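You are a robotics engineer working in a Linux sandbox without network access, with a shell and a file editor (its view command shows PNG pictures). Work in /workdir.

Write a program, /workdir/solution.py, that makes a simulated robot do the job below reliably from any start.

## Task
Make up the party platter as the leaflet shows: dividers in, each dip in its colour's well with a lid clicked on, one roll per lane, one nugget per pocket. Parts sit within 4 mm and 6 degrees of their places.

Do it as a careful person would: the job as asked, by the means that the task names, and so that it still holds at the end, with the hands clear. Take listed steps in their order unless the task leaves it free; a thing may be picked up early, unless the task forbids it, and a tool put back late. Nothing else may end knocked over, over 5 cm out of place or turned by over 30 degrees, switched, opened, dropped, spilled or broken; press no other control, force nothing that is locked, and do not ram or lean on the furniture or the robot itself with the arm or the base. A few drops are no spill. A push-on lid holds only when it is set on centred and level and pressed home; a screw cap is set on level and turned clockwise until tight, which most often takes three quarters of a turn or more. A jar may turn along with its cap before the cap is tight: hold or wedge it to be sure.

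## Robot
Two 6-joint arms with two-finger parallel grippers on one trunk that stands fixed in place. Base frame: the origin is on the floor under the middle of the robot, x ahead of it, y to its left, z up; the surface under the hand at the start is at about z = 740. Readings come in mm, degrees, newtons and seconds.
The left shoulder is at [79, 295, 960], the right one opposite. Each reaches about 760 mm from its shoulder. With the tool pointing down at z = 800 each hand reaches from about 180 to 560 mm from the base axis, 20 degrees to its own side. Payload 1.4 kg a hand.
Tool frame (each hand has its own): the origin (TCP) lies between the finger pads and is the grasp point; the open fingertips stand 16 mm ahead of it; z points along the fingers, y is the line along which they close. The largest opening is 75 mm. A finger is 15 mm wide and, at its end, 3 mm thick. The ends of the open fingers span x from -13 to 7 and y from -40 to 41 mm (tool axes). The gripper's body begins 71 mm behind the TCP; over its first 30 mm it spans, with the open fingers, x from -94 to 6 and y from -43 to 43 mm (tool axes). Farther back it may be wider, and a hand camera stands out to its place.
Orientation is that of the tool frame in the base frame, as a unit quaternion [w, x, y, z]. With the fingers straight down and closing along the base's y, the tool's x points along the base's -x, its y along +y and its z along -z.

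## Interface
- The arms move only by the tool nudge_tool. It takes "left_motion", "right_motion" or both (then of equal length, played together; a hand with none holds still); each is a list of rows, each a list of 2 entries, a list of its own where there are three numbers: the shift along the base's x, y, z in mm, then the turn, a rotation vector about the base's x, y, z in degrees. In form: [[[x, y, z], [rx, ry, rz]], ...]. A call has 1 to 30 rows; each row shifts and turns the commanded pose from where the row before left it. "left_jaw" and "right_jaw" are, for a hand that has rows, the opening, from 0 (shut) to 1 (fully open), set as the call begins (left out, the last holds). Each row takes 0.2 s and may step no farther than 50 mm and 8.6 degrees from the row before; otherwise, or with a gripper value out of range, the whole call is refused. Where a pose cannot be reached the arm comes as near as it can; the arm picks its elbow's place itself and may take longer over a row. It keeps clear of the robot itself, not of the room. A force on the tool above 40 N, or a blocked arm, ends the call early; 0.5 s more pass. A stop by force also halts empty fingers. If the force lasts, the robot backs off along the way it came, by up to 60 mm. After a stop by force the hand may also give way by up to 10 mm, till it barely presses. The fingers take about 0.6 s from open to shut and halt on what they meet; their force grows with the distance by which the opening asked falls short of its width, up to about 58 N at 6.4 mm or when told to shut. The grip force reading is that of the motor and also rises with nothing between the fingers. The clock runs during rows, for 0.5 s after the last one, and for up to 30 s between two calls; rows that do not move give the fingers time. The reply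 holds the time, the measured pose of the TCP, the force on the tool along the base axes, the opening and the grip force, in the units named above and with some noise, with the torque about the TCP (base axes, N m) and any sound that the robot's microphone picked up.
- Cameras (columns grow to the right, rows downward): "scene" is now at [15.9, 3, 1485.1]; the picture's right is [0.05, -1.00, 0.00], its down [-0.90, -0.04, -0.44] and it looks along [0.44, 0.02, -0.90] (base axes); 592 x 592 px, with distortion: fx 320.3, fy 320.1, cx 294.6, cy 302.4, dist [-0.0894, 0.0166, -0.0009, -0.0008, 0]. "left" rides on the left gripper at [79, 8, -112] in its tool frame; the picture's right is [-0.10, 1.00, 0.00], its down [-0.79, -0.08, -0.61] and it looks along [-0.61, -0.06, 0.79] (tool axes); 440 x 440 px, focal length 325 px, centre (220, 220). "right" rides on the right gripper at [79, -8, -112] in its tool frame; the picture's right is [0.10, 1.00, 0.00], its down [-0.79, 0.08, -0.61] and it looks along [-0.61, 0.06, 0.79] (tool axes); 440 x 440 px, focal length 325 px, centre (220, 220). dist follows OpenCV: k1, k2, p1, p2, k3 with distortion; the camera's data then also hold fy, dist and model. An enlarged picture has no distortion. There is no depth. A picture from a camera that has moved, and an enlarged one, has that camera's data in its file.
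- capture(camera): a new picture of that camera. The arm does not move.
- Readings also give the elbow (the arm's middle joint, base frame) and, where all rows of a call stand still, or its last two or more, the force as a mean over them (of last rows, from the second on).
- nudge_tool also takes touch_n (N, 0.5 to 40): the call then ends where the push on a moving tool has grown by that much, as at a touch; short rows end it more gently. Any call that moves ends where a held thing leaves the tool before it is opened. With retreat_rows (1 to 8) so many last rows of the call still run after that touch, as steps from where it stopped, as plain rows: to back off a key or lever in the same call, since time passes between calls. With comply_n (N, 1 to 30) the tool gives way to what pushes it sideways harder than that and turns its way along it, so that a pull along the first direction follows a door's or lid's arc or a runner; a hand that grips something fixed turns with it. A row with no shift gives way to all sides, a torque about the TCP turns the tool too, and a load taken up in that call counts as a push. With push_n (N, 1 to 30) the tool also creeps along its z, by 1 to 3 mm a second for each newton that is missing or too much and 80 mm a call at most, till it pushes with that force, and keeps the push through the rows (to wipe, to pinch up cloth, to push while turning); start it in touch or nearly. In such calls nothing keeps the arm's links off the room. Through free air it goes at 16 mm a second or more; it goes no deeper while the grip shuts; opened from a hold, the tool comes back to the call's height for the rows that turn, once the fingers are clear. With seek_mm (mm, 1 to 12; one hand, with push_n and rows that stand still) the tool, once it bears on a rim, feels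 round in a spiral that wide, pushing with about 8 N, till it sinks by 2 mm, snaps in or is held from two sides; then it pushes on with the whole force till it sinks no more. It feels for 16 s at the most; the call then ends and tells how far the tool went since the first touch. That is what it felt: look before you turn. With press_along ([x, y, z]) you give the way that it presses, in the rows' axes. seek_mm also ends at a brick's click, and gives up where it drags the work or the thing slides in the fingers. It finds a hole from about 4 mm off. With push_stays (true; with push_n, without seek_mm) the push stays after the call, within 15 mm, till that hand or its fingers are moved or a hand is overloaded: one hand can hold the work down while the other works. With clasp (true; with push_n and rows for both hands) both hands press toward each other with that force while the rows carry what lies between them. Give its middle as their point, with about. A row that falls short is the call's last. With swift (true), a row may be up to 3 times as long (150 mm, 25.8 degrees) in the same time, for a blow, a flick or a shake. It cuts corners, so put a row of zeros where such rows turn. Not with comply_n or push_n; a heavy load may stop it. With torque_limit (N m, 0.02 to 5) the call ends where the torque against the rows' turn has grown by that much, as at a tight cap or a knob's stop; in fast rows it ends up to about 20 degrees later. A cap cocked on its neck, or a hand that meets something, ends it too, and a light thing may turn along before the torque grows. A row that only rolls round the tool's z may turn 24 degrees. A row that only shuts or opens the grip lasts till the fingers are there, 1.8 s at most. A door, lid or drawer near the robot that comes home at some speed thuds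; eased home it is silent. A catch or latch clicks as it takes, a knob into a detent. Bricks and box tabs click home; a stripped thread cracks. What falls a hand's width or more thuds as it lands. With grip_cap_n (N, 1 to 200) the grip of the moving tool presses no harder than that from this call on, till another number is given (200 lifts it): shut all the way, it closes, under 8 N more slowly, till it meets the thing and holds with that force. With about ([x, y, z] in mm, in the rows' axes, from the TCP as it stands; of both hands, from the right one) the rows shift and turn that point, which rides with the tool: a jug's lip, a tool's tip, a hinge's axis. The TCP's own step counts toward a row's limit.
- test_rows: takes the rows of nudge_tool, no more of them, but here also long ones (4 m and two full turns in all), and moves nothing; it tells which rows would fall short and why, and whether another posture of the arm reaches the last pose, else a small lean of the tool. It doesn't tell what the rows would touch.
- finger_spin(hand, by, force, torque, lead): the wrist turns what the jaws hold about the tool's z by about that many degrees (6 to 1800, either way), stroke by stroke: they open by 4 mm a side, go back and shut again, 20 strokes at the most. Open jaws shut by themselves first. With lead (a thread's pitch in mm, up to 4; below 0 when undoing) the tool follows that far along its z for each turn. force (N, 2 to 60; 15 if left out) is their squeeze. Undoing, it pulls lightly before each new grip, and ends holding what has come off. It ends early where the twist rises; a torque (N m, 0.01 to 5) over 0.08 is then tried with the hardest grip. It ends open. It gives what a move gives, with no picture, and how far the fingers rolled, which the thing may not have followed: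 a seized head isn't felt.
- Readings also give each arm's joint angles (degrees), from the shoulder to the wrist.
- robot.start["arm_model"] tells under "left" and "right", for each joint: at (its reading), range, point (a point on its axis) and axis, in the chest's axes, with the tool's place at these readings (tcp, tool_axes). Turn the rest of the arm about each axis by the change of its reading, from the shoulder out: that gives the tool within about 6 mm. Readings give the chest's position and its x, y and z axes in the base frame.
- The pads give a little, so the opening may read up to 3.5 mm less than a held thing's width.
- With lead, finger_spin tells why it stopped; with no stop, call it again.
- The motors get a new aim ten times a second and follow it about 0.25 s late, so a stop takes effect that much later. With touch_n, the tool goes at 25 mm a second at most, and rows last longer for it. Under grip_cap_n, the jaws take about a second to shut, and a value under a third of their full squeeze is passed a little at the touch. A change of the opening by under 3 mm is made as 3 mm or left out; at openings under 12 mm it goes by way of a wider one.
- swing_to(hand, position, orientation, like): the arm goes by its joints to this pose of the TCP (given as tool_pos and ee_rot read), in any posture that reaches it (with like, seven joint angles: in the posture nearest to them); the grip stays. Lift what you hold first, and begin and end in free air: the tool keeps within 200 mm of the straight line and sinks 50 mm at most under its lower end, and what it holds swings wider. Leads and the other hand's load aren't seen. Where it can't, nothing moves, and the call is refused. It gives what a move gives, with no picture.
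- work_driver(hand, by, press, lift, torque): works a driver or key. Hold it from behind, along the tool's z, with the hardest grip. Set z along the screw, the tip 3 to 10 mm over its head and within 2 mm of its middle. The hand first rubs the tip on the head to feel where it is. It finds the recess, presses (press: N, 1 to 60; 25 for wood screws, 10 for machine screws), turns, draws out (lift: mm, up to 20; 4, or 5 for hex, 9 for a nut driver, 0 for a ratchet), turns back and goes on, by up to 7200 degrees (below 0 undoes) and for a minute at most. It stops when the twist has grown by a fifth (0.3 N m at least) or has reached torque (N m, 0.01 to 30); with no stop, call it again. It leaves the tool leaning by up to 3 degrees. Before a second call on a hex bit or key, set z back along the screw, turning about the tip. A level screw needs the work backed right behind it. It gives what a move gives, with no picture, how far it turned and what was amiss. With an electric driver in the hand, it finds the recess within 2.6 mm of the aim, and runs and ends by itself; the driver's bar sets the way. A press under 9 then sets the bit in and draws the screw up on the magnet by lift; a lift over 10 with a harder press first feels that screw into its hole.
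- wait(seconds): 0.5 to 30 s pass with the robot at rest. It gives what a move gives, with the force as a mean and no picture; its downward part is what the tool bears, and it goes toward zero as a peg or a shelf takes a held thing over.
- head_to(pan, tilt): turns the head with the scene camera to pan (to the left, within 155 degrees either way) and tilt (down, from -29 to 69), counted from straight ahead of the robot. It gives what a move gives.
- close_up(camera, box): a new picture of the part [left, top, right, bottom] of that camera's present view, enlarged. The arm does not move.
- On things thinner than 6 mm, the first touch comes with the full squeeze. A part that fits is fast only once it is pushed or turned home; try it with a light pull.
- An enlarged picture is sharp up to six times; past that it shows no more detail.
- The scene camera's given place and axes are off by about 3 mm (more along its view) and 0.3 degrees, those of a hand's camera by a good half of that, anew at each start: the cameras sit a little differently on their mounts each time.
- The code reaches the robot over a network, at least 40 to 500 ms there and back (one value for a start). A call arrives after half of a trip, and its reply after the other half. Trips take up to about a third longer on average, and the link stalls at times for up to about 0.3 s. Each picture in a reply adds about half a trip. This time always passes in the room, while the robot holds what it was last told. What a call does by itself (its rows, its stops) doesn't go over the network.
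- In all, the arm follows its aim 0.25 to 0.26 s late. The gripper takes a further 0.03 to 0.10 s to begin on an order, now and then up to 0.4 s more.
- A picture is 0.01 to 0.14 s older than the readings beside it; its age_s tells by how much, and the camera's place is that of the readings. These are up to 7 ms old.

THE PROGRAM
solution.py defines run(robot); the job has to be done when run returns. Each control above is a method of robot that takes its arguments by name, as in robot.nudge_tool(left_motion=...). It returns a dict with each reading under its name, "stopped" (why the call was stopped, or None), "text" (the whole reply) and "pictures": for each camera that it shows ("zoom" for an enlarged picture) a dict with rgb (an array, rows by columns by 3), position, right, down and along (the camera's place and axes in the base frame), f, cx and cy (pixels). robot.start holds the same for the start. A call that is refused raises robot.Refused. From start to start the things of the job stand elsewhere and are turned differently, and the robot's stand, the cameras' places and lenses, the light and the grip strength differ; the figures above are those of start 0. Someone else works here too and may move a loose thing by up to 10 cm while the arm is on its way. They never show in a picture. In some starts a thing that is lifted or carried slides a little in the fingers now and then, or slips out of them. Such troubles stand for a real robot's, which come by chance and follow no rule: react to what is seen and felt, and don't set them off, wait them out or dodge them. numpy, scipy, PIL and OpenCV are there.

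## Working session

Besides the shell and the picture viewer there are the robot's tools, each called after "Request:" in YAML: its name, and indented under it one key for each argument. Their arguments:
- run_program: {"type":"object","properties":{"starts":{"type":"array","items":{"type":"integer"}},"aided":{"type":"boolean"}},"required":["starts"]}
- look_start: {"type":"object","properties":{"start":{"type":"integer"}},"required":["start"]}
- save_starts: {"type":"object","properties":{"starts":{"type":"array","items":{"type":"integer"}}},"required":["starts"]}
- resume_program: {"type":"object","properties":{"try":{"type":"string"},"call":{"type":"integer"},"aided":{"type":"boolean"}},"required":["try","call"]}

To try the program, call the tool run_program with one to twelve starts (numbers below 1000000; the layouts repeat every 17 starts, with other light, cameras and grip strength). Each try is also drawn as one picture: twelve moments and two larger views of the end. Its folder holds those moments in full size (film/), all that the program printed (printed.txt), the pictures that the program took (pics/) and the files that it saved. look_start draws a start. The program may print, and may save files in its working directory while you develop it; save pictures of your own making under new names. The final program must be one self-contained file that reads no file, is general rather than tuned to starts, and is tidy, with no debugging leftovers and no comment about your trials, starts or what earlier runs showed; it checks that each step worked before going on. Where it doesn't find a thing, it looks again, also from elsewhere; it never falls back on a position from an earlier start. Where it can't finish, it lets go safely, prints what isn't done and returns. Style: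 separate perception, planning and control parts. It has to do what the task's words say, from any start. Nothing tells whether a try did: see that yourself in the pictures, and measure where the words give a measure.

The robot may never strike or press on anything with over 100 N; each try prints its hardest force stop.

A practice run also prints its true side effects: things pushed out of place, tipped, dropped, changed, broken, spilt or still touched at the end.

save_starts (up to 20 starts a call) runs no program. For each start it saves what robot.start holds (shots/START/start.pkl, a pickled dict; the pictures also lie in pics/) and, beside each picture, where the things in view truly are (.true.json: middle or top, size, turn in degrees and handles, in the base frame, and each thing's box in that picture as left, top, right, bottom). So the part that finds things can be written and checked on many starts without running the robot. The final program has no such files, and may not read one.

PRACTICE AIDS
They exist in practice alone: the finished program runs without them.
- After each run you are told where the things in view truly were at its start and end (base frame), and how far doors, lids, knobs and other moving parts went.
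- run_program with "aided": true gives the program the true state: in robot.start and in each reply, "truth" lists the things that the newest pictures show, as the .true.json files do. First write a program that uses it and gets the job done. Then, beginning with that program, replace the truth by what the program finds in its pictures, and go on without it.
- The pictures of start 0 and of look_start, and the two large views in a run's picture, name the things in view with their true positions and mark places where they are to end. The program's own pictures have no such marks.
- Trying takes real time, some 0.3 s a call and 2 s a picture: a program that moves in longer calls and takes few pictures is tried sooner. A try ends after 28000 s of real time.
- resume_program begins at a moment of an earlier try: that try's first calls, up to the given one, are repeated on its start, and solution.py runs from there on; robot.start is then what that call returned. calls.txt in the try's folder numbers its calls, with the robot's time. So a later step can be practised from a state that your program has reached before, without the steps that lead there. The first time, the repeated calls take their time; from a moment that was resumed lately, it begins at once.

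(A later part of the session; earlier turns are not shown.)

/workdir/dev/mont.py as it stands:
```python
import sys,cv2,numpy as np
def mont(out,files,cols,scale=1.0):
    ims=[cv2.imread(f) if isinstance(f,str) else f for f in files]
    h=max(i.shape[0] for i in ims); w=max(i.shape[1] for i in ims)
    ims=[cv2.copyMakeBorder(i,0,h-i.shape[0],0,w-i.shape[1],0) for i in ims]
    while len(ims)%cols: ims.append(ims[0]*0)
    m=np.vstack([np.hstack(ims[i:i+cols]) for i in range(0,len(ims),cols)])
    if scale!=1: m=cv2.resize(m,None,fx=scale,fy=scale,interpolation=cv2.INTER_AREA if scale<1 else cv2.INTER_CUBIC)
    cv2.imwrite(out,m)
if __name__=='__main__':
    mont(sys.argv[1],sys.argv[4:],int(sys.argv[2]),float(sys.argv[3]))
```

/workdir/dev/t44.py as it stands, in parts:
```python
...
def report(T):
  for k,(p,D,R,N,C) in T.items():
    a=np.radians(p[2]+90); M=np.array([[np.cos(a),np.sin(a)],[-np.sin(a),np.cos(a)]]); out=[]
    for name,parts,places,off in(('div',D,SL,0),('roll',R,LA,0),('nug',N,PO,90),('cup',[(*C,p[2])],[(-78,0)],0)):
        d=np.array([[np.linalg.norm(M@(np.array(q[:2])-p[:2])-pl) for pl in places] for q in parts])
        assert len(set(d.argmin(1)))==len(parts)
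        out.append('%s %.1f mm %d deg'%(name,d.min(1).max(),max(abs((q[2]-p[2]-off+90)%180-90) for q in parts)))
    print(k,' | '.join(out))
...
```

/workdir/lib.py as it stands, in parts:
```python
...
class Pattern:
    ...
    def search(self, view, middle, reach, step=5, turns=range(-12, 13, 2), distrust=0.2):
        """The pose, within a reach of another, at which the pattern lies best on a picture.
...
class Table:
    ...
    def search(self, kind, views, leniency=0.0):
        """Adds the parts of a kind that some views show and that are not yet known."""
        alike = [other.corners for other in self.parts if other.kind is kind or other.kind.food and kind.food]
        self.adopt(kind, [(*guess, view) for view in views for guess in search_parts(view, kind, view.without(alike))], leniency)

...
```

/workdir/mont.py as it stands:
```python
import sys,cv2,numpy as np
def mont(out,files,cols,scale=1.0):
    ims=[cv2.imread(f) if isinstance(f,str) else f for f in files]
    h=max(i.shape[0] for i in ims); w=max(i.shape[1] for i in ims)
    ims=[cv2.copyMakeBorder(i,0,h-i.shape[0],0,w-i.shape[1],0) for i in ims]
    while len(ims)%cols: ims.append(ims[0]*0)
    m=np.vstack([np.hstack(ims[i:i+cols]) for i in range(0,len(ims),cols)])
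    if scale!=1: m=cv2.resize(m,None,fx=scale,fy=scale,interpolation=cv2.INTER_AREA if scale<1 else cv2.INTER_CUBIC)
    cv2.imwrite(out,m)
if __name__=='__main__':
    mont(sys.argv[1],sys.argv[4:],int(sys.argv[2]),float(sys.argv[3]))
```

Request:
run_program:
  starts: [1041,1042,1043,1044,1045,1046,1047,1048,1049,1050]

```text
start 1041: the program ran to its end; ended at 1819 s after 842 calls; force stops 0; side effects: none; picture: runs/074_start1041/film.png
truly, at the start (base frame, mm): party platter middle [317.0, 20.0, 755.0], turned -88.0 degrees; platter divider middle [339.0, -377.0, 767.0], turned -89.0 degrees; platter divider middle [340.0, -423.0, 767.0], turned -89.0 degrees; golden spring roll middle [189.0, 436.0, 760.0], turned -85.0 degrees; golden spring roll middle [246.0, 444.0, 760.0], turned -90.0 degrees; golden spring roll middle [305.0, 440.0, 760.0], turned -87.0 degrees; golden spring roll middle [362.0, 448.0, 760.0], turned -91.0 degrees; golden spring roll middle [421.0, 443.0, 760.0], turned -86.0 degrees; golden spring roll middle [531.0, 478.0, 756.0], turned 137.0 degrees; golden nugget middle [193.0, 305.0, 759.0], turned -83.0 degrees; golden nugget middle [251.0, 315.0, 759.0], turned -94.0 degrees; golden nugget middle [309.0, 309.0, 759.0], turned 94.0 degrees; golden nugget middle [367.0, 319.0, 759.0], turned -85.0 degrees; golden nugget middle [425.0, 313.0, 759.0], turned 88.0 degrees; golden nugget middle [479.0, 354.0, 759.0], turned 97.0 degrees; chilli dip cup middle [327.0, -223.0, 764.0], turned -89.0 degrees
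truly, at the end (base frame, mm): party platter middle [317.0, 20.0, 755.0], turned -88.0 degrees; platter divider middle [315.0, 62.0, 765.0], turned -88.0 degrees; platter divider middle [318.0, -22.0, 765.0], turned -88.0 degrees; golden spring roll middle [215.0, 123.0, 758.0], turned -90.0 degrees; golden spring roll middle [294.0, 123.0, 758.0], turned -87.0 degrees; golden spring roll middle [372.0, 127.0, 758.0], turned -87.0 degrees; golden spring roll middle [331.0, 126.0, 758.0], turned -88.0 degrees; golden spring roll middle [410.0, 128.0, 758.0], turned -88.0 degrees; golden spring roll middle [253.0, 124.0, 757.0], turned -88.0 degrees; golden nugget middle [242.0, -62.0, 757.0], turned 1.0 degrees; golden nugget middle [402.0, -114.0, 757.0], turned 179.0 degrees; golden nugget middle [319.0, -59.0, 757.0], turned -178.0 degrees; golden nugget middle [398.0, -54.0, 757.0], turned 0.0 degrees; golden nugget middle [244.0, -120.0, 757.0], turned 0.0 degrees; golden nugget middle [324.0, -115.0, 757.0], turned -179.0 degrees; chilli dip cup middle [239.0, 16.0, 762.0], turned -77.0 degrees
The platter is made up.

start 1042: the program ran to its end; ended at 1741 s after 729 calls; force stops 0; side effects: none; picture: runs/074_start1042/film.png
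truly, at the start (base frame, mm): party platter middle [342.0, 49.0, 755.0], turned -89.0 degrees; platter divider middle [345.0, -343.0, 767.0], turned -90.0 degrees; platter divider middle [345.0, -389.0, 767.0], turned -90.0 degrees; golden spring roll middle [179.0, 472.0, 760.0], turned 108.0 degrees; golden spring roll middle [241.0, 430.0, 760.0], turned -88.0 degrees; golden spring roll middle [299.0, 428.0, 760.0], turned -85.0 degrees; golden spring roll middle [356.0, 438.0, 760.0], turned -89.0 degrees; golden spring roll middle [415.0, 435.0, 760.0], turned -84.0 degrees; golden spring roll middle [531.0, 482.0, 752.0], turned 119.0 degrees; golden nugget middle [191.0, 290.0, 759.0], turned -81.0 degrees; golden nugget middle [249.0, 302.0, 759.0], turned -92.0 degrees; golden nugget middle [307.0, 297.0, 759.0], turned 96.0 degrees; golden nugget middle [365.0, 309.0, 759.0], turned -83.0 degrees; golden nugget middle [472.0, 347.0, 759.0], turned -7.0 degrees; golden nugget middle [563.0, 337.0, 751.0], turned 159.0 degrees; chilli dip cup middle [335.0, -189.0, 764.0], turned -90.0 degrees
truly, at the end (base frame, mm): party platter middle [342.0, 49.0, 755.0], turned -89.0 degrees; platter divider middle [341.0, 91.0, 765.0], turned -89.0 degrees; platter divider middle [342.0, 7.0, 765.0], turned -89.0 degrees; golden spring roll middle [280.0, 154.0, 758.0], turned 90.0 degrees; golden spring roll middle [321.0, 154.0, 758.0], turned -91.0 degrees; golden spring roll middle [399.0, 156.0, 758.0], turned -89.0 degrees; golden spring roll middle [360.0, 155.0, 758.0], turned -90.0 degrees; golden spring roll middle [439.0, 156.0, 758.0], turned -89.0 degrees; golden spring roll middle [242.0, 151.0, 758.0], turned 90.0 degrees; golden nugget middle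 [267.0, -31.0, 757.0], turned -1.0 degrees; golden nugget middle [343.0, -30.0, 757.0], turned -179.0 degrees; golden nugget middle [346.0, -86.0, 757.0], turned -177.0 degrees; golden nugget middle [267.0, -90.0, 757.0], turned -1.0 degrees; golden nugget middle [420.0, -86.0, 757.0], turned 2.0 degrees; golden nugget middle [422.0, -29.0, 757.0], turned -179.0 degrees; chilli dip cup middle [263.0, 47.0, 762.0], turned -88.0 degrees
The platter is made up.

start 1043: the program ran to its end; ended at 1609 s after 692 calls; force stops 0; side effects: none; picture: runs/074_start1043/film.png
truly, at the start (base frame, mm): party platter middle [347.0, 46.0, 755.0], turned -93.0 degrees; platter divider middle [338.0, -362.0, 767.0], turned -86.0 degrees; platter divider middle [342.0, -408.0, 767.0], turned -86.0 degrees; golden spring roll middle [183.0, 421.0, 760.0], turned -85.0 degrees; golden spring roll middle [241.0, 428.0, 760.0], turned -90.0 degrees; golden spring roll middle [299.0, 424.0, 760.0], turned -87.0 degrees; golden spring roll middle [357.0, 432.0, 760.0], turned -91.0 degrees; golden spring roll middle [415.0, 428.0, 760.0], turned -86.0 degrees; golden spring roll middle [509.0, 462.0, 759.0], turned -33.0 degrees; golden nugget middle [187.0, 332.0, 759.0], turned -88.0 degrees; golden nugget middle [183.0, 269.0, 759.0], turned 169.0 degrees; golden nugget middle [302.0, 270.0, 759.0], turned 177.0 degrees; golden nugget middle [346.0, 340.0, 759.0], turned -175.0 degrees; golden nugget middle [419.0, 297.0, 759.0], turned 88.0 degrees; golden nugget middle [632.0, 260.0, 751.0], turned -89.0 degrees; chilli dip cup middle [317.0, -210.0, 764.0], turned -86.0 degrees
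truly, at the end (base frame, mm): party platter middle [347.0, 46.0, 755.0], turned -93.0 degrees; platter divider middle [349.0, 88.0, 765.0], turned -93.0 degrees; platter divider middle [345.0, 4.0, 765.0], turned -93.0 degrees; golden spring roll middle [254.0, 159.0, 758.0], turned -94.0 degrees; golden spring roll middle [333.0, 152.0, 758.0], turned -93.0 degrees; golden spring roll middle [371.0, 150.0, 758.0], turned -94.0 degrees; golden spring roll middle [450.0, 147.0, 758.0], turned -94.0 degrees; golden spring roll middle [411.0, 149.0, 758.0], turned -93.0 degrees; golden spring roll middle [294.0, 153.0, 758.0], turned -94.0 degrees; golden nugget middle [265.0, -30.0, 757.0], turned -6.0 degrees; golden nugget middle [421.0, -36.0, 757.0], turned 178.0 degrees; golden nugget middle [340.0, -89.0, 757.0], turned 178.0 degrees; golden nugget middle [419.0, -94.0, 757.0], turned 176.0 degrees; golden nugget middle [263.0, -85.0, 757.0], turned 179.0 degrees; golden nugget middle [342.0, -34.0, 757.0], turned -2.0 degrees; chilli dip cup middle [268.0, 50.0, 762.0], turned -85.0 degrees
The platter is made up.

start 1044: the program ran to its end; ended at 1736 s after 777 calls; force stops 0; side effects: none; picture: runs/074_start1044/film.png
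truly, at the start (base frame, mm): party platter middle [463.0, -53.0, 755.0], turned -91.0 degrees; platter divider middle [445.0, -443.0, 767.0], turned -90.0 degrees; platter divider middle [445.0, -489.0, 767.0], turned -90.0 degrees; golden spring roll middle [293.0, 340.0, 760.0], turned -88.0 degrees; golden spring roll middle [351.0, 346.0, 760.0], turned -93.0 degrees; golden spring roll middle [409.0, 339.0, 760.0], turned -90.0 degrees; golden spring roll middle [467.0, 345.0, 760.0], turned -94.0 degrees; golden spring roll middle [539.0, 376.0, 760.0], turned 96.0 degrees; golden spring roll middle [626.0, 333.0, 758.0], turned 151.0 degrees; golden nugget middle [292.0, 209.0, 759.0], turned -86.0 degrees; golden nugget middle [350.0, 217.0, 759.0], turned -97.0 degrees; golden nugget middle [408.0, 208.0, 759.0], turned 91.0 degrees; golden nugget middle [468.0, 201.0, 759.0], turned 89.0 degrees; golden nugget middle [524.0, 207.0, 759.0], turned 85.0 degrees; golden nugget middle [598.0, 230.0, 759.0], turned 11.0 degrees; chilli dip cup middle [435.0, -289.0, 764.0], turned -90.0 degrees
truly, at the end (base frame, mm): party platter middle [463.0, -53.0, 755.0], turned -91.0 degrees; platter divider middle [461.0, -95.0, 765.0], turned -91.0 degrees; platter divider middle [463.0, -11.0, 765.0], turned -91.0 degrees; golden spring roll middle [445.0, 53.0, 758.0], turned -90.0 degrees; golden spring roll middle [562.0, 50.0, 758.0], turned -92.0 degrees; golden spring roll middle [484.0, 53.0, 758.0], turned -91.0 degrees; golden spring roll middle [525.0, 50.0, 758.0], turned -92.0 degrees; golden spring roll middle [408.0, 53.0, 758.0], turned 88.0 degrees; golden spring roll middle [367.0, 55.0, 758.0], turned 89.0 degrees; golden nugget middle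 [539.0, -191.0, 757.0], turned 180.0 degrees; golden nugget middle [458.0, -188.0, 757.0], turned -178.0 degrees; golden nugget middle [384.0, -187.0, 757.0], turned -4.0 degrees; golden nugget middle [541.0, -134.0, 757.0], turned -1.0 degrees; golden nugget middle [382.0, -129.0, 757.0], turned 177.0 degrees; golden nugget middle [461.0, -130.0, 757.0], turned 2.0 degrees; chilli dip cup middle [385.0, -52.0, 762.0], turned -94.0 degrees
The platter is made up.

start 1045: the program ran to its end; ended at 2125 s after 837 calls; force stops 0; side effects: none; picture: runs/074_start1045/film.png
truly, at the start (base frame, mm): party platter middle [400.0, 34.0, 755.0], turned -90.0 degrees; platter divider middle [395.0, -343.0, 767.0], turned -90.0 degrees; platter divider middle [395.0, -389.0, 767.0], turned -90.0 degrees; golden spring roll middle [250.0, 401.0, 760.0], turned -87.0 degrees; golden spring roll middle [308.0, 407.0, 760.0], turned -92.0 degrees; golden spring roll middle [366.0, 401.0, 760.0], turned -89.0 degrees; golden spring roll middle [375.0, 492.0, 753.0], turned 0.0 degrees; golden spring roll middle [493.0, 469.0, 760.0], turned 85.0 degrees; golden spring roll middle [582.0, 425.0, 753.0], turned -90.0 degrees; golden nugget middle [250.0, 270.0, 759.0], turned -85.0 degrees; golden nugget middle [308.0, 278.0, 759.0], turned -96.0 degrees; golden nugget middle [366.0, 270.0, 759.0], turned 92.0 degrees; golden nugget middle [429.0, 381.0, 759.0], turned 159.0 degrees; golden nugget middle [633.0, 299.0, 751.0], turned -97.0 degrees; golden nugget middle [562.0, 306.0, 759.0], turned 83.0 degrees; chilli dip cup middle [385.0, -189.0, 764.0], turned -90.0 degrees
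truly, at the end (base frame, mm): party platter middle [400.0, 34.0, 755.0], turned -90.0 degrees; platter divider middle [400.0, -8.0, 765.0], turned -90.0 degrees; platter divider middle [400.0, 76.0, 765.0], turned -90.0 degrees; golden spring roll middle [459.0, 141.0, 758.0], turned -90.0 degrees; golden spring roll middle [420.0, 140.0, 758.0], turned -92.0 degrees; golden spring roll middle [497.0, 141.0, 758.0], turned -90.0 degrees; golden spring roll middle [341.0, 139.0, 758.0], turned -92.0 degrees; golden spring roll middle [381.0, 139.0, 758.0], turned 89.0 degrees; golden spring roll middle [303.0, 138.0, 758.0], turned 90.0 degrees; golden nugget middle [322.0, -100.0, 757.0], turned 1.0 degrees; golden nugget middle [478.0, -43.0, 757.0], turned -178.0 degrees; golden nugget middle [400.0, -45.0, 757.0], turned -179.0 degrees; golden nugget middle [479.0, -101.0, 757.0], turned -178.0 degrees; golden nugget middle [321.0, -44.0, 757.0], turned 1.0 degrees; golden nugget middle [401.0, -102.0, 757.0], turned 0.0 degrees; chilli dip cup middle [322.0, 33.0, 762.0], turned -90.0 degrees
The platter is made up.

start 1046: the program ran to its end; ended at 1838 s after 809 calls; force stops 0; side effects: none; picture: runs/074_start1046/film.png
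truly, at the start (base frame, mm): party platter middle [400.0, -16.0, 755.0], turned -90.0 degrees; platter divider middle [389.0, -405.0, 767.0], turned -88.0 degrees; platter divider middle [391.0, -451.0, 767.0], turned -88.0 degrees; golden spring roll middle [299.0, 443.0, 752.0], turned -1.0 degrees; golden spring roll middle [304.0, 357.0, 760.0], turned -92.0 degrees; golden spring roll middle [362.0, 351.0, 760.0], turned -89.0 degrees; golden spring roll middle [420.0, 357.0, 760.0], turned -93.0 degrees; golden spring roll middle [478.0, 351.0, 760.0], turned -88.0 degrees; golden spring roll middle [536.0, 358.0, 760.0], turned -91.0 degrees; golden nugget middle [237.0, 309.0, 759.0], turned 138.0 degrees; golden nugget middle [294.0, 236.0, 759.0], turned -1.0 degrees; golden nugget middle [362.0, 220.0, 759.0], turned 92.0 degrees; golden nugget middle [420.0, 228.0, 759.0], turned -87.0 degrees; golden nugget middle [564.0, 243.0, 759.0], turned -162.0 degrees; golden nugget middle [768.0, 246.0, 751.0], turned 137.0 degrees; chilli dip cup middle [373.0, -252.0, 764.0], turned -88.0 degrees
truly, at the end (base frame, mm): party platter middle [400.0, -16.0, 755.0], turned -90.0 degrees; platter divider middle [400.0, -58.0, 765.0], turned -90.0 degrees; platter divider middle [400.0, 26.0, 765.0], turned -90.0 degrees; golden spring roll middle [301.0, 90.0, 758.0], turned -90.0 degrees; golden spring roll middle [419.0, 90.0, 758.0], turned -90.0 degrees; golden spring roll middle [499.0, 89.0, 758.0], turned -91.0 degrees; golden spring roll middle [339.0, 90.0, 758.0], turned -91.0 degrees; golden spring roll middle [380.0, 89.0, 758.0], turned -90.0 degrees; golden spring roll middle [459.0, 90.0, 758.0], turned -90.0 degrees; golden nugget middle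 [400.0, -95.0, 757.0], turned -3.0 degrees; golden nugget middle [478.0, -96.0, 757.0], turned -2.0 degrees; golden nugget middle [479.0, -152.0, 757.0], turned -2.0 degrees; golden nugget middle [323.0, -152.0, 757.0], turned -1.0 degrees; golden nugget middle [401.0, -151.0, 757.0], turned -177.0 degrees; golden nugget middle [321.0, -96.0, 757.0], turned -178.0 degrees; chilli dip cup middle [322.0, -17.0, 762.0], turned -89.0 degrees
The platter is made up.

start 1047: the program ran to its end; ended at 2134 s after 865 calls; force stops 0; side effects: none; picture: runs/074_start1047/film.png
truly, at the start (base frame, mm): party platter middle [450.0, 34.0, 755.0], turned -90.0 degrees; platter divider middle [433.0, -354.0, 767.0], turned -90.0 degrees; platter divider middle [433.0, -400.0, 767.0], turned -90.0 degrees; golden spring roll middle [300.0, 401.0, 760.0], turned -87.0 degrees; golden spring roll middle [358.0, 407.0, 760.0], turned -92.0 degrees; golden spring roll middle [416.0, 401.0, 760.0], turned -89.0 degrees; golden spring roll middle [474.0, 407.0, 760.0], turned -93.0 degrees; golden spring roll middle [532.0, 401.0, 760.0], turned -88.0 degrees; golden spring roll middle [618.0, 489.0, 758.0], turned -119.0 degrees; golden nugget middle [286.0, 274.0, 759.0], turned -74.0 degrees; golden nugget middle [358.0, 278.0, 759.0], turned -96.0 degrees; golden nugget middle [416.0, 270.0, 759.0], turned 92.0 degrees; golden nugget middle [474.0, 278.0, 759.0], turned -87.0 degrees; golden nugget middle [630.0, 299.0, 756.0], turned 89.0 degrees; chilli dip cup middle [423.0, -200.0, 764.0], turned -90.0 degrees; mustard dip cup middle [518.0, -200.0, 764.0], turned -90.0 degrees
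truly, at the end (base frame, mm): party platter middle [450.0, 34.0, 755.0], turned -90.0 degrees; platter divider middle [450.0, 76.0, 765.0], turned -90.0 degrees; platter divider middle [450.0, -8.0, 765.0], turned -90.0 degrees; golden spring roll middle [429.0, 141.0, 758.0], turned -90.0 degrees; golden spring roll middle [510.0, 140.0, 758.0], turned -90.0 degrees; golden spring roll middle [548.0, 139.0, 758.0], turned -91.0 degrees; golden spring roll middle [467.0, 140.0, 758.0], turned -91.0 degrees; golden spring roll middle [390.0, 138.0, 758.0], turned -91.0 degrees; golden spring roll middle [351.0, 142.0, 758.0], turned 90.0 degrees; golden nugget middle [529.0, -103.0, 757.0], turned -179.0 degrees; golden nugget middle [373.0, -102.0, 757.0], turned -176.0 degrees; golden nugget middle [529.0, -44.0, 757.0], turned 178.0 degrees; golden nugget middle [451.0, -102.0, 757.0], turned 0.0 degrees; golden nugget middle [450.0, -45.0, 757.0], turned 179.0 degrees; golden nugget middle [373.0, -43.0, 757.0], turned 0.0 degrees; chilli dip cup middle [372.0, 33.0, 762.0], turned -90.0 degrees
The platter is made up.

start 1048: the program ran to its end; ended at 1958 s after 804 calls; force stops 0; side effects: none; picture: runs/074_start1048/film.png
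truly, at the start (base frame, mm): party platter middle [384.0, -8.0, 755.0], turned -89.0 degrees; platter divider middle [394.0, -404.0, 767.0], turned -90.0 degrees; platter divider middle [394.0, -450.0, 767.0], turned -90.0 degrees; golden spring roll middle [229.0, 432.0, 760.0], turned -102.0 degrees; golden spring roll middle [300.0, 379.0, 760.0], turned -94.0 degrees; golden spring roll middle [361.0, 334.0, 760.0], turned -88.0 degrees; golden spring roll middle [416.0, 375.0, 760.0], turned -95.0 degrees; golden spring roll middle [474.0, 367.0, 760.0], turned -90.0 degrees; golden nugget middle [226.0, 218.0, 759.0], turned -81.0 degrees; golden nugget middle [225.0, 299.0, 759.0], turned 108.0 degrees; golden nugget middle [354.0, 240.0, 759.0], turned 90.0 degrees; golden nugget middle [412.0, 246.0, 759.0], turned -89.0 degrees; golden nugget middle [525.0, 243.0, 759.0], turned -63.0 degrees; golden nugget middle [702.0, 308.0, 751.0], turned -4.0 degrees; chilli dip cup middle [344.0, -248.0, 764.0], turned 55.0 degrees; mustard dip cup middle [576.0, -344.0, 762.0], turned -173.0 degrees
truly, at the end (base frame, mm): party platter middle [384.0, -8.0, 755.0], turned -89.0 degrees; platter divider middle [383.0, 34.0, 765.0], turned -89.0 degrees; platter divider middle [384.0, -50.0, 765.0], turned -89.0 degrees; golden spring roll middle [282.0, 96.0, 758.0], turned 89.0 degrees; golden spring roll middle [323.0, 95.0, 758.0], turned -90.0 degrees; golden spring roll middle [482.0, 99.0, 758.0], turned -89.0 degrees; golden spring roll middle [363.0, 96.0, 758.0], turned -89.0 degrees; golden spring roll middle [442.0, 99.0, 758.0], turned -88.0 degrees; golden spring roll middle [402.0, 98.0, 758.0], turned -89.0 degrees; golden nugget middle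 [465.0, -142.0, 757.0], turned -179.0 degrees; golden nugget middle [386.0, -88.0, 757.0], turned -179.0 degrees; golden nugget middle [464.0, -85.0, 757.0], turned -178.0 degrees; golden nugget middle [310.0, -145.0, 757.0], turned -2.0 degrees; golden nugget middle [388.0, -144.0, 757.0], turned 0.0 degrees; golden nugget middle [307.0, -89.0, 757.0], turned -179.0 degrees; chilli dip cup middle [307.0, -10.0, 762.0], turned 56.0 degrees
The platter is made up.

start 1049: the program ran to its end; ended at 1677 s after 826 calls; force stops 0; side effects: none; picture: runs/074_start1049/film.png
truly, at the start (base frame, mm): party platter middle [440.0, -22.0, 755.0], turned -89.0 degrees; platter divider middle [390.0, -408.0, 767.0], turned -90.0 degrees; platter divider middle [390.0, -454.0, 767.0], turned -90.0 degrees; golden spring roll middle [226.0, 399.0, 760.0], turned 99.0 degrees; golden spring roll middle [306.0, 413.0, 760.0], turned -91.0 degrees; golden spring roll middle [350.0, 353.0, 760.0], turned -90.0 degrees; golden spring roll middle [399.0, 391.0, 760.0], turned 92.0 degrees; golden spring roll middle [466.0, 352.0, 760.0], turned -89.0 degrees; golden spring roll middle [524.0, 358.0, 760.0], turned -92.0 degrees; golden nugget middle [233.0, 223.0, 759.0], turned -86.0 degrees; golden nugget middle [291.0, 231.0, 759.0], turned -97.0 degrees; golden nugget middle [354.0, 247.0, 759.0], turned 89.0 degrees; golden nugget middle [407.0, 230.0, 759.0], turned -88.0 degrees; golden nugget middle [489.0, 200.0, 759.0], turned -84.0 degrees; golden nugget middle [654.0, 242.0, 751.0], turned -153.0 degrees; chilli dip cup middle [382.0, -254.0, 764.0], turned -90.0 degrees
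truly, at the end (base frame, mm): party platter middle [440.0, -22.0, 755.0], turned -89.0 degrees; platter divider middle [441.0, -64.0, 765.0], turned -89.0 degrees; platter divider middle [440.0, 20.0, 765.0], turned -89.0 degrees; golden spring roll middle [339.0, 84.0, 758.0], turned 91.0 degrees; golden spring roll middle [538.0, 85.0, 758.0], turned -89.0 degrees; golden spring roll middle [497.0, 86.0, 758.0], turned -90.0 degrees; golden spring roll middle [417.0, 84.0, 758.0], turned 91.0 degrees; golden spring roll middle [457.0, 85.0, 758.0], turned -89.0 degrees; golden spring roll middle [380.0, 81.0, 758.0], turned -90.0 degrees; golden nugget middle [523.0, -156.0, 757.0], turned -178.0 degrees; golden nugget middle [444.0, -156.0, 757.0], turned -177.0 degrees; golden nugget middle [521.0, -98.0, 757.0], turned -1.0 degrees; golden nugget middle [442.0, -100.0, 757.0], turned -1.0 degrees; golden nugget middle [365.0, -160.0, 757.0], turned 2.0 degrees; golden nugget middle [364.0, -101.0, 757.0], turned -177.0 degrees; chilli dip cup middle [362.0, -23.0, 762.0], turned -89.0 degrees
The platter is made up.

start 1050: the program ran to its end; ended at 1697 s after 745 calls; force stops 0; side effects: none; picture: runs/074_start1050/film.png
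truly, at the start (base frame, mm): party platter middle [417.0, 22.0, 755.0], turned -89.0 degrees; platter divider middle [394.0, -361.0, 767.0], turned -90.0 degrees; platter divider middle [394.0, -407.0, 767.0], turned -90.0 degrees; golden spring roll middle [225.0, 450.0, 760.0], turned -84.0 degrees; golden spring roll middle [291.0, 421.0, 760.0], turned -91.0 degrees; golden spring roll middle [349.0, 416.0, 760.0], turned -88.0 degrees; golden spring roll middle [407.0, 423.0, 760.0], turned -92.0 degrees; golden spring roll middle [465.0, 418.0, 760.0], turned -87.0 degrees; golden spring roll middle [570.0, 487.0, 752.0], turned 106.0 degrees; golden nugget middle [217.0, 322.0, 759.0], turned 99.0 degrees; golden nugget middle [289.0, 271.0, 759.0], turned 15.0 degrees; golden nugget middle [351.0, 285.0, 759.0], turned 93.0 degrees; golden nugget middle [409.0, 294.0, 759.0], turned -86.0 degrees; golden nugget middle [600.0, 342.0, 751.0], turned 116.0 degrees; golden nugget middle [526.0, 389.0, 759.0], turned -91.0 degrees; chilli dip cup middle [383.0, -207.0, 764.0], turned -90.0 degrees
truly, at the end (base frame, mm): party platter middle [417.0, 22.0, 755.0], turned -89.0 degrees; platter divider middle [416.0, 64.0, 765.0], turned -89.0 degrees; platter divider middle [417.0, -20.0, 765.0], turned -89.0 degrees; golden spring roll middle [358.0, 127.0, 758.0], turned -89.0 degrees; golden spring roll middle [396.0, 127.0, 758.0], turned -90.0 degrees; golden spring roll middle [514.0, 129.0, 758.0], turned -90.0 degrees; golden spring roll middle [435.0, 129.0, 758.0], turned -90.0 degrees; golden spring roll middle [475.0, 130.0, 758.0], turned -89.0 degrees; golden spring roll middle [315.0, 128.0, 758.0], turned 90.0 degrees; golden nugget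 middle [418.0, -55.0, 757.0], turned -178.0 degrees; golden nugget middle [496.0, -55.0, 757.0], turned 0.0 degrees; golden nugget middle [340.0, -115.0, 757.0], turned -179.0 degrees; golden nugget middle [420.0, -113.0, 757.0], turned 0.0 degrees; golden nugget middle [338.0, -56.0, 757.0], turned -2.0 degrees; golden nugget middle [497.0, -112.0, 757.0], turned -177.0 degrees; chilli dip cup middle [339.0, 20.0, 762.0], turned -88.0 degrees
The platter is made up.
```

```bash
cd /workdir/dev && cat t44.py | head -30; python3 - <<'EOF'
from t44 import report
report({
1041:((317,20,-88),[(315,62,-88),(318,-22,-88)],[(215,123,-90),(294,123,-87),(372,127,-87),(331,126,-88),(410,128,-88),(253,124,-88)],[(242,-62,1),(402,-114,179),(319,-59,-178),(398,-54,0),(244,-120,0),(324,-115,-179)],(239,16)),
1042:((342,49,-89),[(341,91,-89),(342,7,-89)],[(280,154,90),(321,154,-91),(399,156,-89),(360,155,-90),(439,156,-89),(242,151,90)],[(267,-31,-1),(343,-30,-179),(346,-86,-177),(267,-90,-1),(420,-86,2),(422,-29,-179)],(263,47)),
1043:((347,46,-93),[(349,88,-93),(345,4,-93)],[(254,159,-94),(333,152,-93),(371,150,-94),(450,147,-94),(411,149,-93),(294,153,-94)],[(265,-30,-6),(421,-36,178),(340,-89,178),(419,-94,176),(263,-85,179),(342,-34,-2)],(268,50)),
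1044:((463,-53,-91),[(461,-95,-91),(463,-11,-91)],[(445,53,-90),(562,50,-92),(484,53,-91),(525,50,-92),(408,53,88),(367,55,89)],[(539,-191,180),(458,-188,-178),(384,-187,-4),(541,-134,-1),(382,-129,177),(461,-130,2)],(385,-52)),
1045:((400,34,-90),[(400,-8,-90),(400,76,-90)],[(459,141,-90),(420,140,-92),(497,141,-90),(341,139,-92),(381,139,89),(303,138,90)],[(322,-100,1),(478,-43,-178),(400,-45,-179),(479,-101,-178),(321,-44,1),(401,-102,0)],(322,33)),
1046:((400,-16,-90),[(400,-58,-90),(400,26,-90)],[(301,90,-90),(419,90,-90),(499,89,-91),(339,90,-91),(380,89,-90),(459,90,-90)],[(400,-95,-3),(478,-96,-2),(479,-152,-2),(323,-152,-1),(401,-151,-177),(321,-96,-178)],(322,-17)),
1047:((450,34,-90),[(450,76,-90),(450,-8,-90)],[(429,141,-90),(510,140,-90),(548,139,-91),(467,140,-91),(390,138,-91),(351,142,90)],[(529,-103,-179),(373,-102,-176),(529,-44,178),(451,-102,0),(450,-45,179),(373,-43,0)],(372,33)),
1048:((384,-8,-89),[(383,34,-89),(384,-50,-89)],[(282,96,89),(323,95,-90),(482,99,-89),(363,96,-89),(442,99,-88),(402,98,-89)],[(465,-142,-179),(386,-88,-179),(464,-85,-178),(310,-145,-2),(388,-144,0),(307,-89,-179)],(307,-10)),
1049:((440,-22,-89),[(441,-64,-89),(440,20,-89)],[(339,84,91),(538,85,-89),(497,86,-90),(417,84,91),(457,85,-89),(380,81,-90)],[(523,-156,-178),(444,-156,-177),(521,-98,-1),(442,-100,-1),(365,-160,2),(364,-101,-177)],(362,-23)),
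1050:((417,22,-89),[(416,64,-89),(417,-20,-89)],[(358,127,-89),(396,127,-90),(514,129,-90),(435,129,-90),(475,130,-89),(315,128,90)],[(418,-55,-178),(496,-55,0),(340,-115,-179),(420,-113,0),(338,-56,-2),(497,-112,-177)],(339,20)),
})
EOF
cd ..; for d in runs/074_*; do echo $d; grep -h "SETBACK\|EASE" $d/out.txt | cut -c1-110; done
cd dev; python3 - <<'EOF'
import glob,re
from mont import mont
fs=[]
for d in sorted(glob.glob('../runs/074_*')):
    z=sorted(glob.glob(d+'/pics/*_zoom.png'),key=lambda f:int(re.search(r'(\d+)_zoom',f).group(1))); fs.append(z[-3])
mont('../tmp/a.png',fs,5,0.66)
EOF
```

```text
import numpy as np
T={
1013:((450,34,-90),[(451,-8,-90),(451,76,-90)],[(430,139,-90),(510,141,-90),(547,141,-91),(470,139,-91),(392,139,-91),(353,139,-90)],[(527,-103,180),(374,-101,180),(530,-45,-179),(451,-101,-3),(451,-45,180),(372,-44,-178)],(372,34)),
1014:((384,-8,-89),[(384,-50,-89),(383,34,-89)],[(284,96,90),(363,97,-89),(480,100,-89),(324,95,-89),(441,99,-89),(402,97,-89)],[(465,-142,-177),(385,-86,-178),(464,-84,-177),(309,-144,-175),(387,-144,1),(309,-88,-179)],(306,-10)),
1015:((440,-21,-89),[(441,-64,-89),(439,21,-89)],[(339,84,91),(538,85,-90),(496,86,-88),(418,84,91),(458,84,-89),(378,83,-90)],[(522,-154,-177),(442,-159,177),(442,-98,-177),(521,-99,178),(365,-159,3),(365,-100,-179)],(362,-24)),
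1016:((417,22,-89),[(417,64,-89),(418,-20,-89)],[(357,127,-90),(396,128,-89),(513,130,-90),(434,128,-89),(474,128,-89),(317,125,90)],[(419,-56,-179),(498,-112,-1),(341,-114,-178),(421,-113,0),(339,-56,-1),(498,-55,-179)],(339,21)),
1017:((352,107,-85),[(356,65,-85),(348,149,-85)],[(441,221,-87),(326,211,-85),(364,215,-85),(286,207,-85),(404,218,-85),(245,204,-86)],[(282,21,-176),(365,-28,-174),(286,-35,3),(438,37,-172),(443,-20,-173),(360,29,4)],(274,100)),
1018:((450,-66,-90),[(450,-24,-90),(450,-108,-90)],[(390,39,-92),(510,40,-90),(550,40,-91),(430,38,-90),(471,39,-90),(352,40,-90)],[(530,-202,180),(452,-201,-176),(374,-203,0),(530,-144,-179),(374,-143,1),(451,-144,-1)],(373,-66)),
1019:((376,31,-88),[(374,73,-88),(376,-11,-88)],[(273,134,-90),(314,133,-89),(391,137,-89),(470,139,-88),(353,135,-88),(432,137,-88)],[(302,-49,-176),(303,-106,3),(379,-47,-177),(455,-46,-1),(378,-105,2),(460,-102,-177)],(298,28)),
1020:((350,-16,-90),[(351,-58,-90),(350,26,-90)],[(250,90,-90),(407,90,90),(447,90,-90),(291,89,-90),(369,89,-90),(328,88,-90)],[(350,-94,-178),(429,-153,-180),(428,-93,-178),(274,-152,-1),(273,-94,-180),(348,-152,-179)],(272,-17)),
1021:((409,-13,-90),[(409,29,-90),(408,-55,-90)],[(348,92,90),(508,92,-91),(428,93,-91),(468,92,-91),(387,93,-90),(310,93,-90)],[(486,-148,-178),(331,-149,-179),(410,-148,-1),(487,-93,179),(409,-92,178),(330,-91,1)],(331,-14)),
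1022:((350,34,-90),[(349,76,-90),(349,-8,-90)],[(252,140,-90),(290,139,-91),(447,141,-90),(332,140,-90),(370,138,-91),(407,140,-90)],[(349,-44,-177),(350,-102,179),(273,-102,-177),(428,-44,-2),(428,-101,1),(272,-45,-3)],(271,33))}
SL=[(0,42.4),(0,-42.4)]; LA=[(s*x,106) for x in(19.7,59.2,98.6) for s in(1,-1)]; PO=[(x,y) for x in(-78,0,78) for y in(-78,-136)]
def report(T):
  for k,(p,D,R,N,C) in T.items():
    a=np.radians(p[2]+90); M=np.array([[np.cos(a),np.sin(a)],[-np.sin(a),np.cos(a)]]); out=[]
    for name,parts,places,off in(('div',D,SL,0),('roll',R,LA,0),('nug',N,PO,90),('cup',[(*C,p[2])],[(-78,0)],0)):
        d=np.array([[np.linalg.norm(M@(np.array(q[:2])-p[:2])-pl) for pl in places] for q in parts])
        assert len(set(d.argmin(1)))==len(parts)
        out.append('%s %.1f mm %d deg'%(name,d.min(1).max(),max(abs((q[2]-p[2]-off+90)%180-90) for q in parts)))
    print(k,' | '.join(out))
if __name__=='__main__': report(T)
1041 div 0.6 mm 0 deg | roll 2.3 mm 2 deg | nug 2.4 mm 3 deg | cup 1.3 mm 0 deg
1042 div 0.8 mm 0 deg | roll 2.3 mm 2 deg | nug 2.4 mm 2 deg | cup 1.2 mm 0 deg
1043 div 0.4 mm 0 deg | roll 2.0 mm 1 deg | nug 2.3 mm 3 deg | cup 1.1 mm 0 deg
1044 div 1.3 mm 0 deg | roll 2.6 mm 1 deg | nug 2.8 mm 3 deg | cup 0.4 mm 0 deg
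1045 div 0.4 mm 0 deg | roll 2.6 mm 2 deg | nug 2.0 mm 2 deg | cup 1.0 mm 0 deg
1046 div 0.4 mm 0 deg | roll 1.8 mm 1 deg | nug 2.2 mm 3 deg | cup 1.0 mm 0 deg
1047 div 0.4 mm 0 deg | roll 2.7 mm 1 deg | nug 1.4 mm 4 deg | cup 1.0 mm 0 deg
1048 div 0.8 mm 0 deg | roll 2.0 mm 2 deg | nug 2.1 mm 3 deg | cup 1.2 mm 0 deg
1049 div 0.8 mm 0 deg | roll 2.2 mm 1 deg | nug 2.7 mm 2 deg | cup 0.4 mm 0 deg
1050 div 0.8 mm 0 deg | roll 2.3 mm 1 deg | nug 2.7 mm 3 deg | cup 0.6 mm 0 deg
runs/074_start1041
#172 SETBACK the right arm was stopped: stopped in row 11 (right hand): the held thing left the tool; the comm
#442 SETBACK the left arm was stopped: stopped in row 29 (left hand): the held thing left the tool; the comman
#782 SETBACK the fingers do not get down beside the nugget (69, 72)
runs/074_start1042
runs/074_start1043
runs/074_start1044
runs/074_start1045
#792 SETBACK the left arm was stopped: stopped in row 9 (left hand): the held thing left the tool; the command
runs/074_start1046
runs/074_start1047
#190 SETBACK the lid is not where it was (5, 120)
runs/074_start1048
runs/074_start1049
#664 SETBACK the right arm was stopped: stopped in row 4 (right hand): the held thing left the tool; the comma
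runs/074_start1050
```

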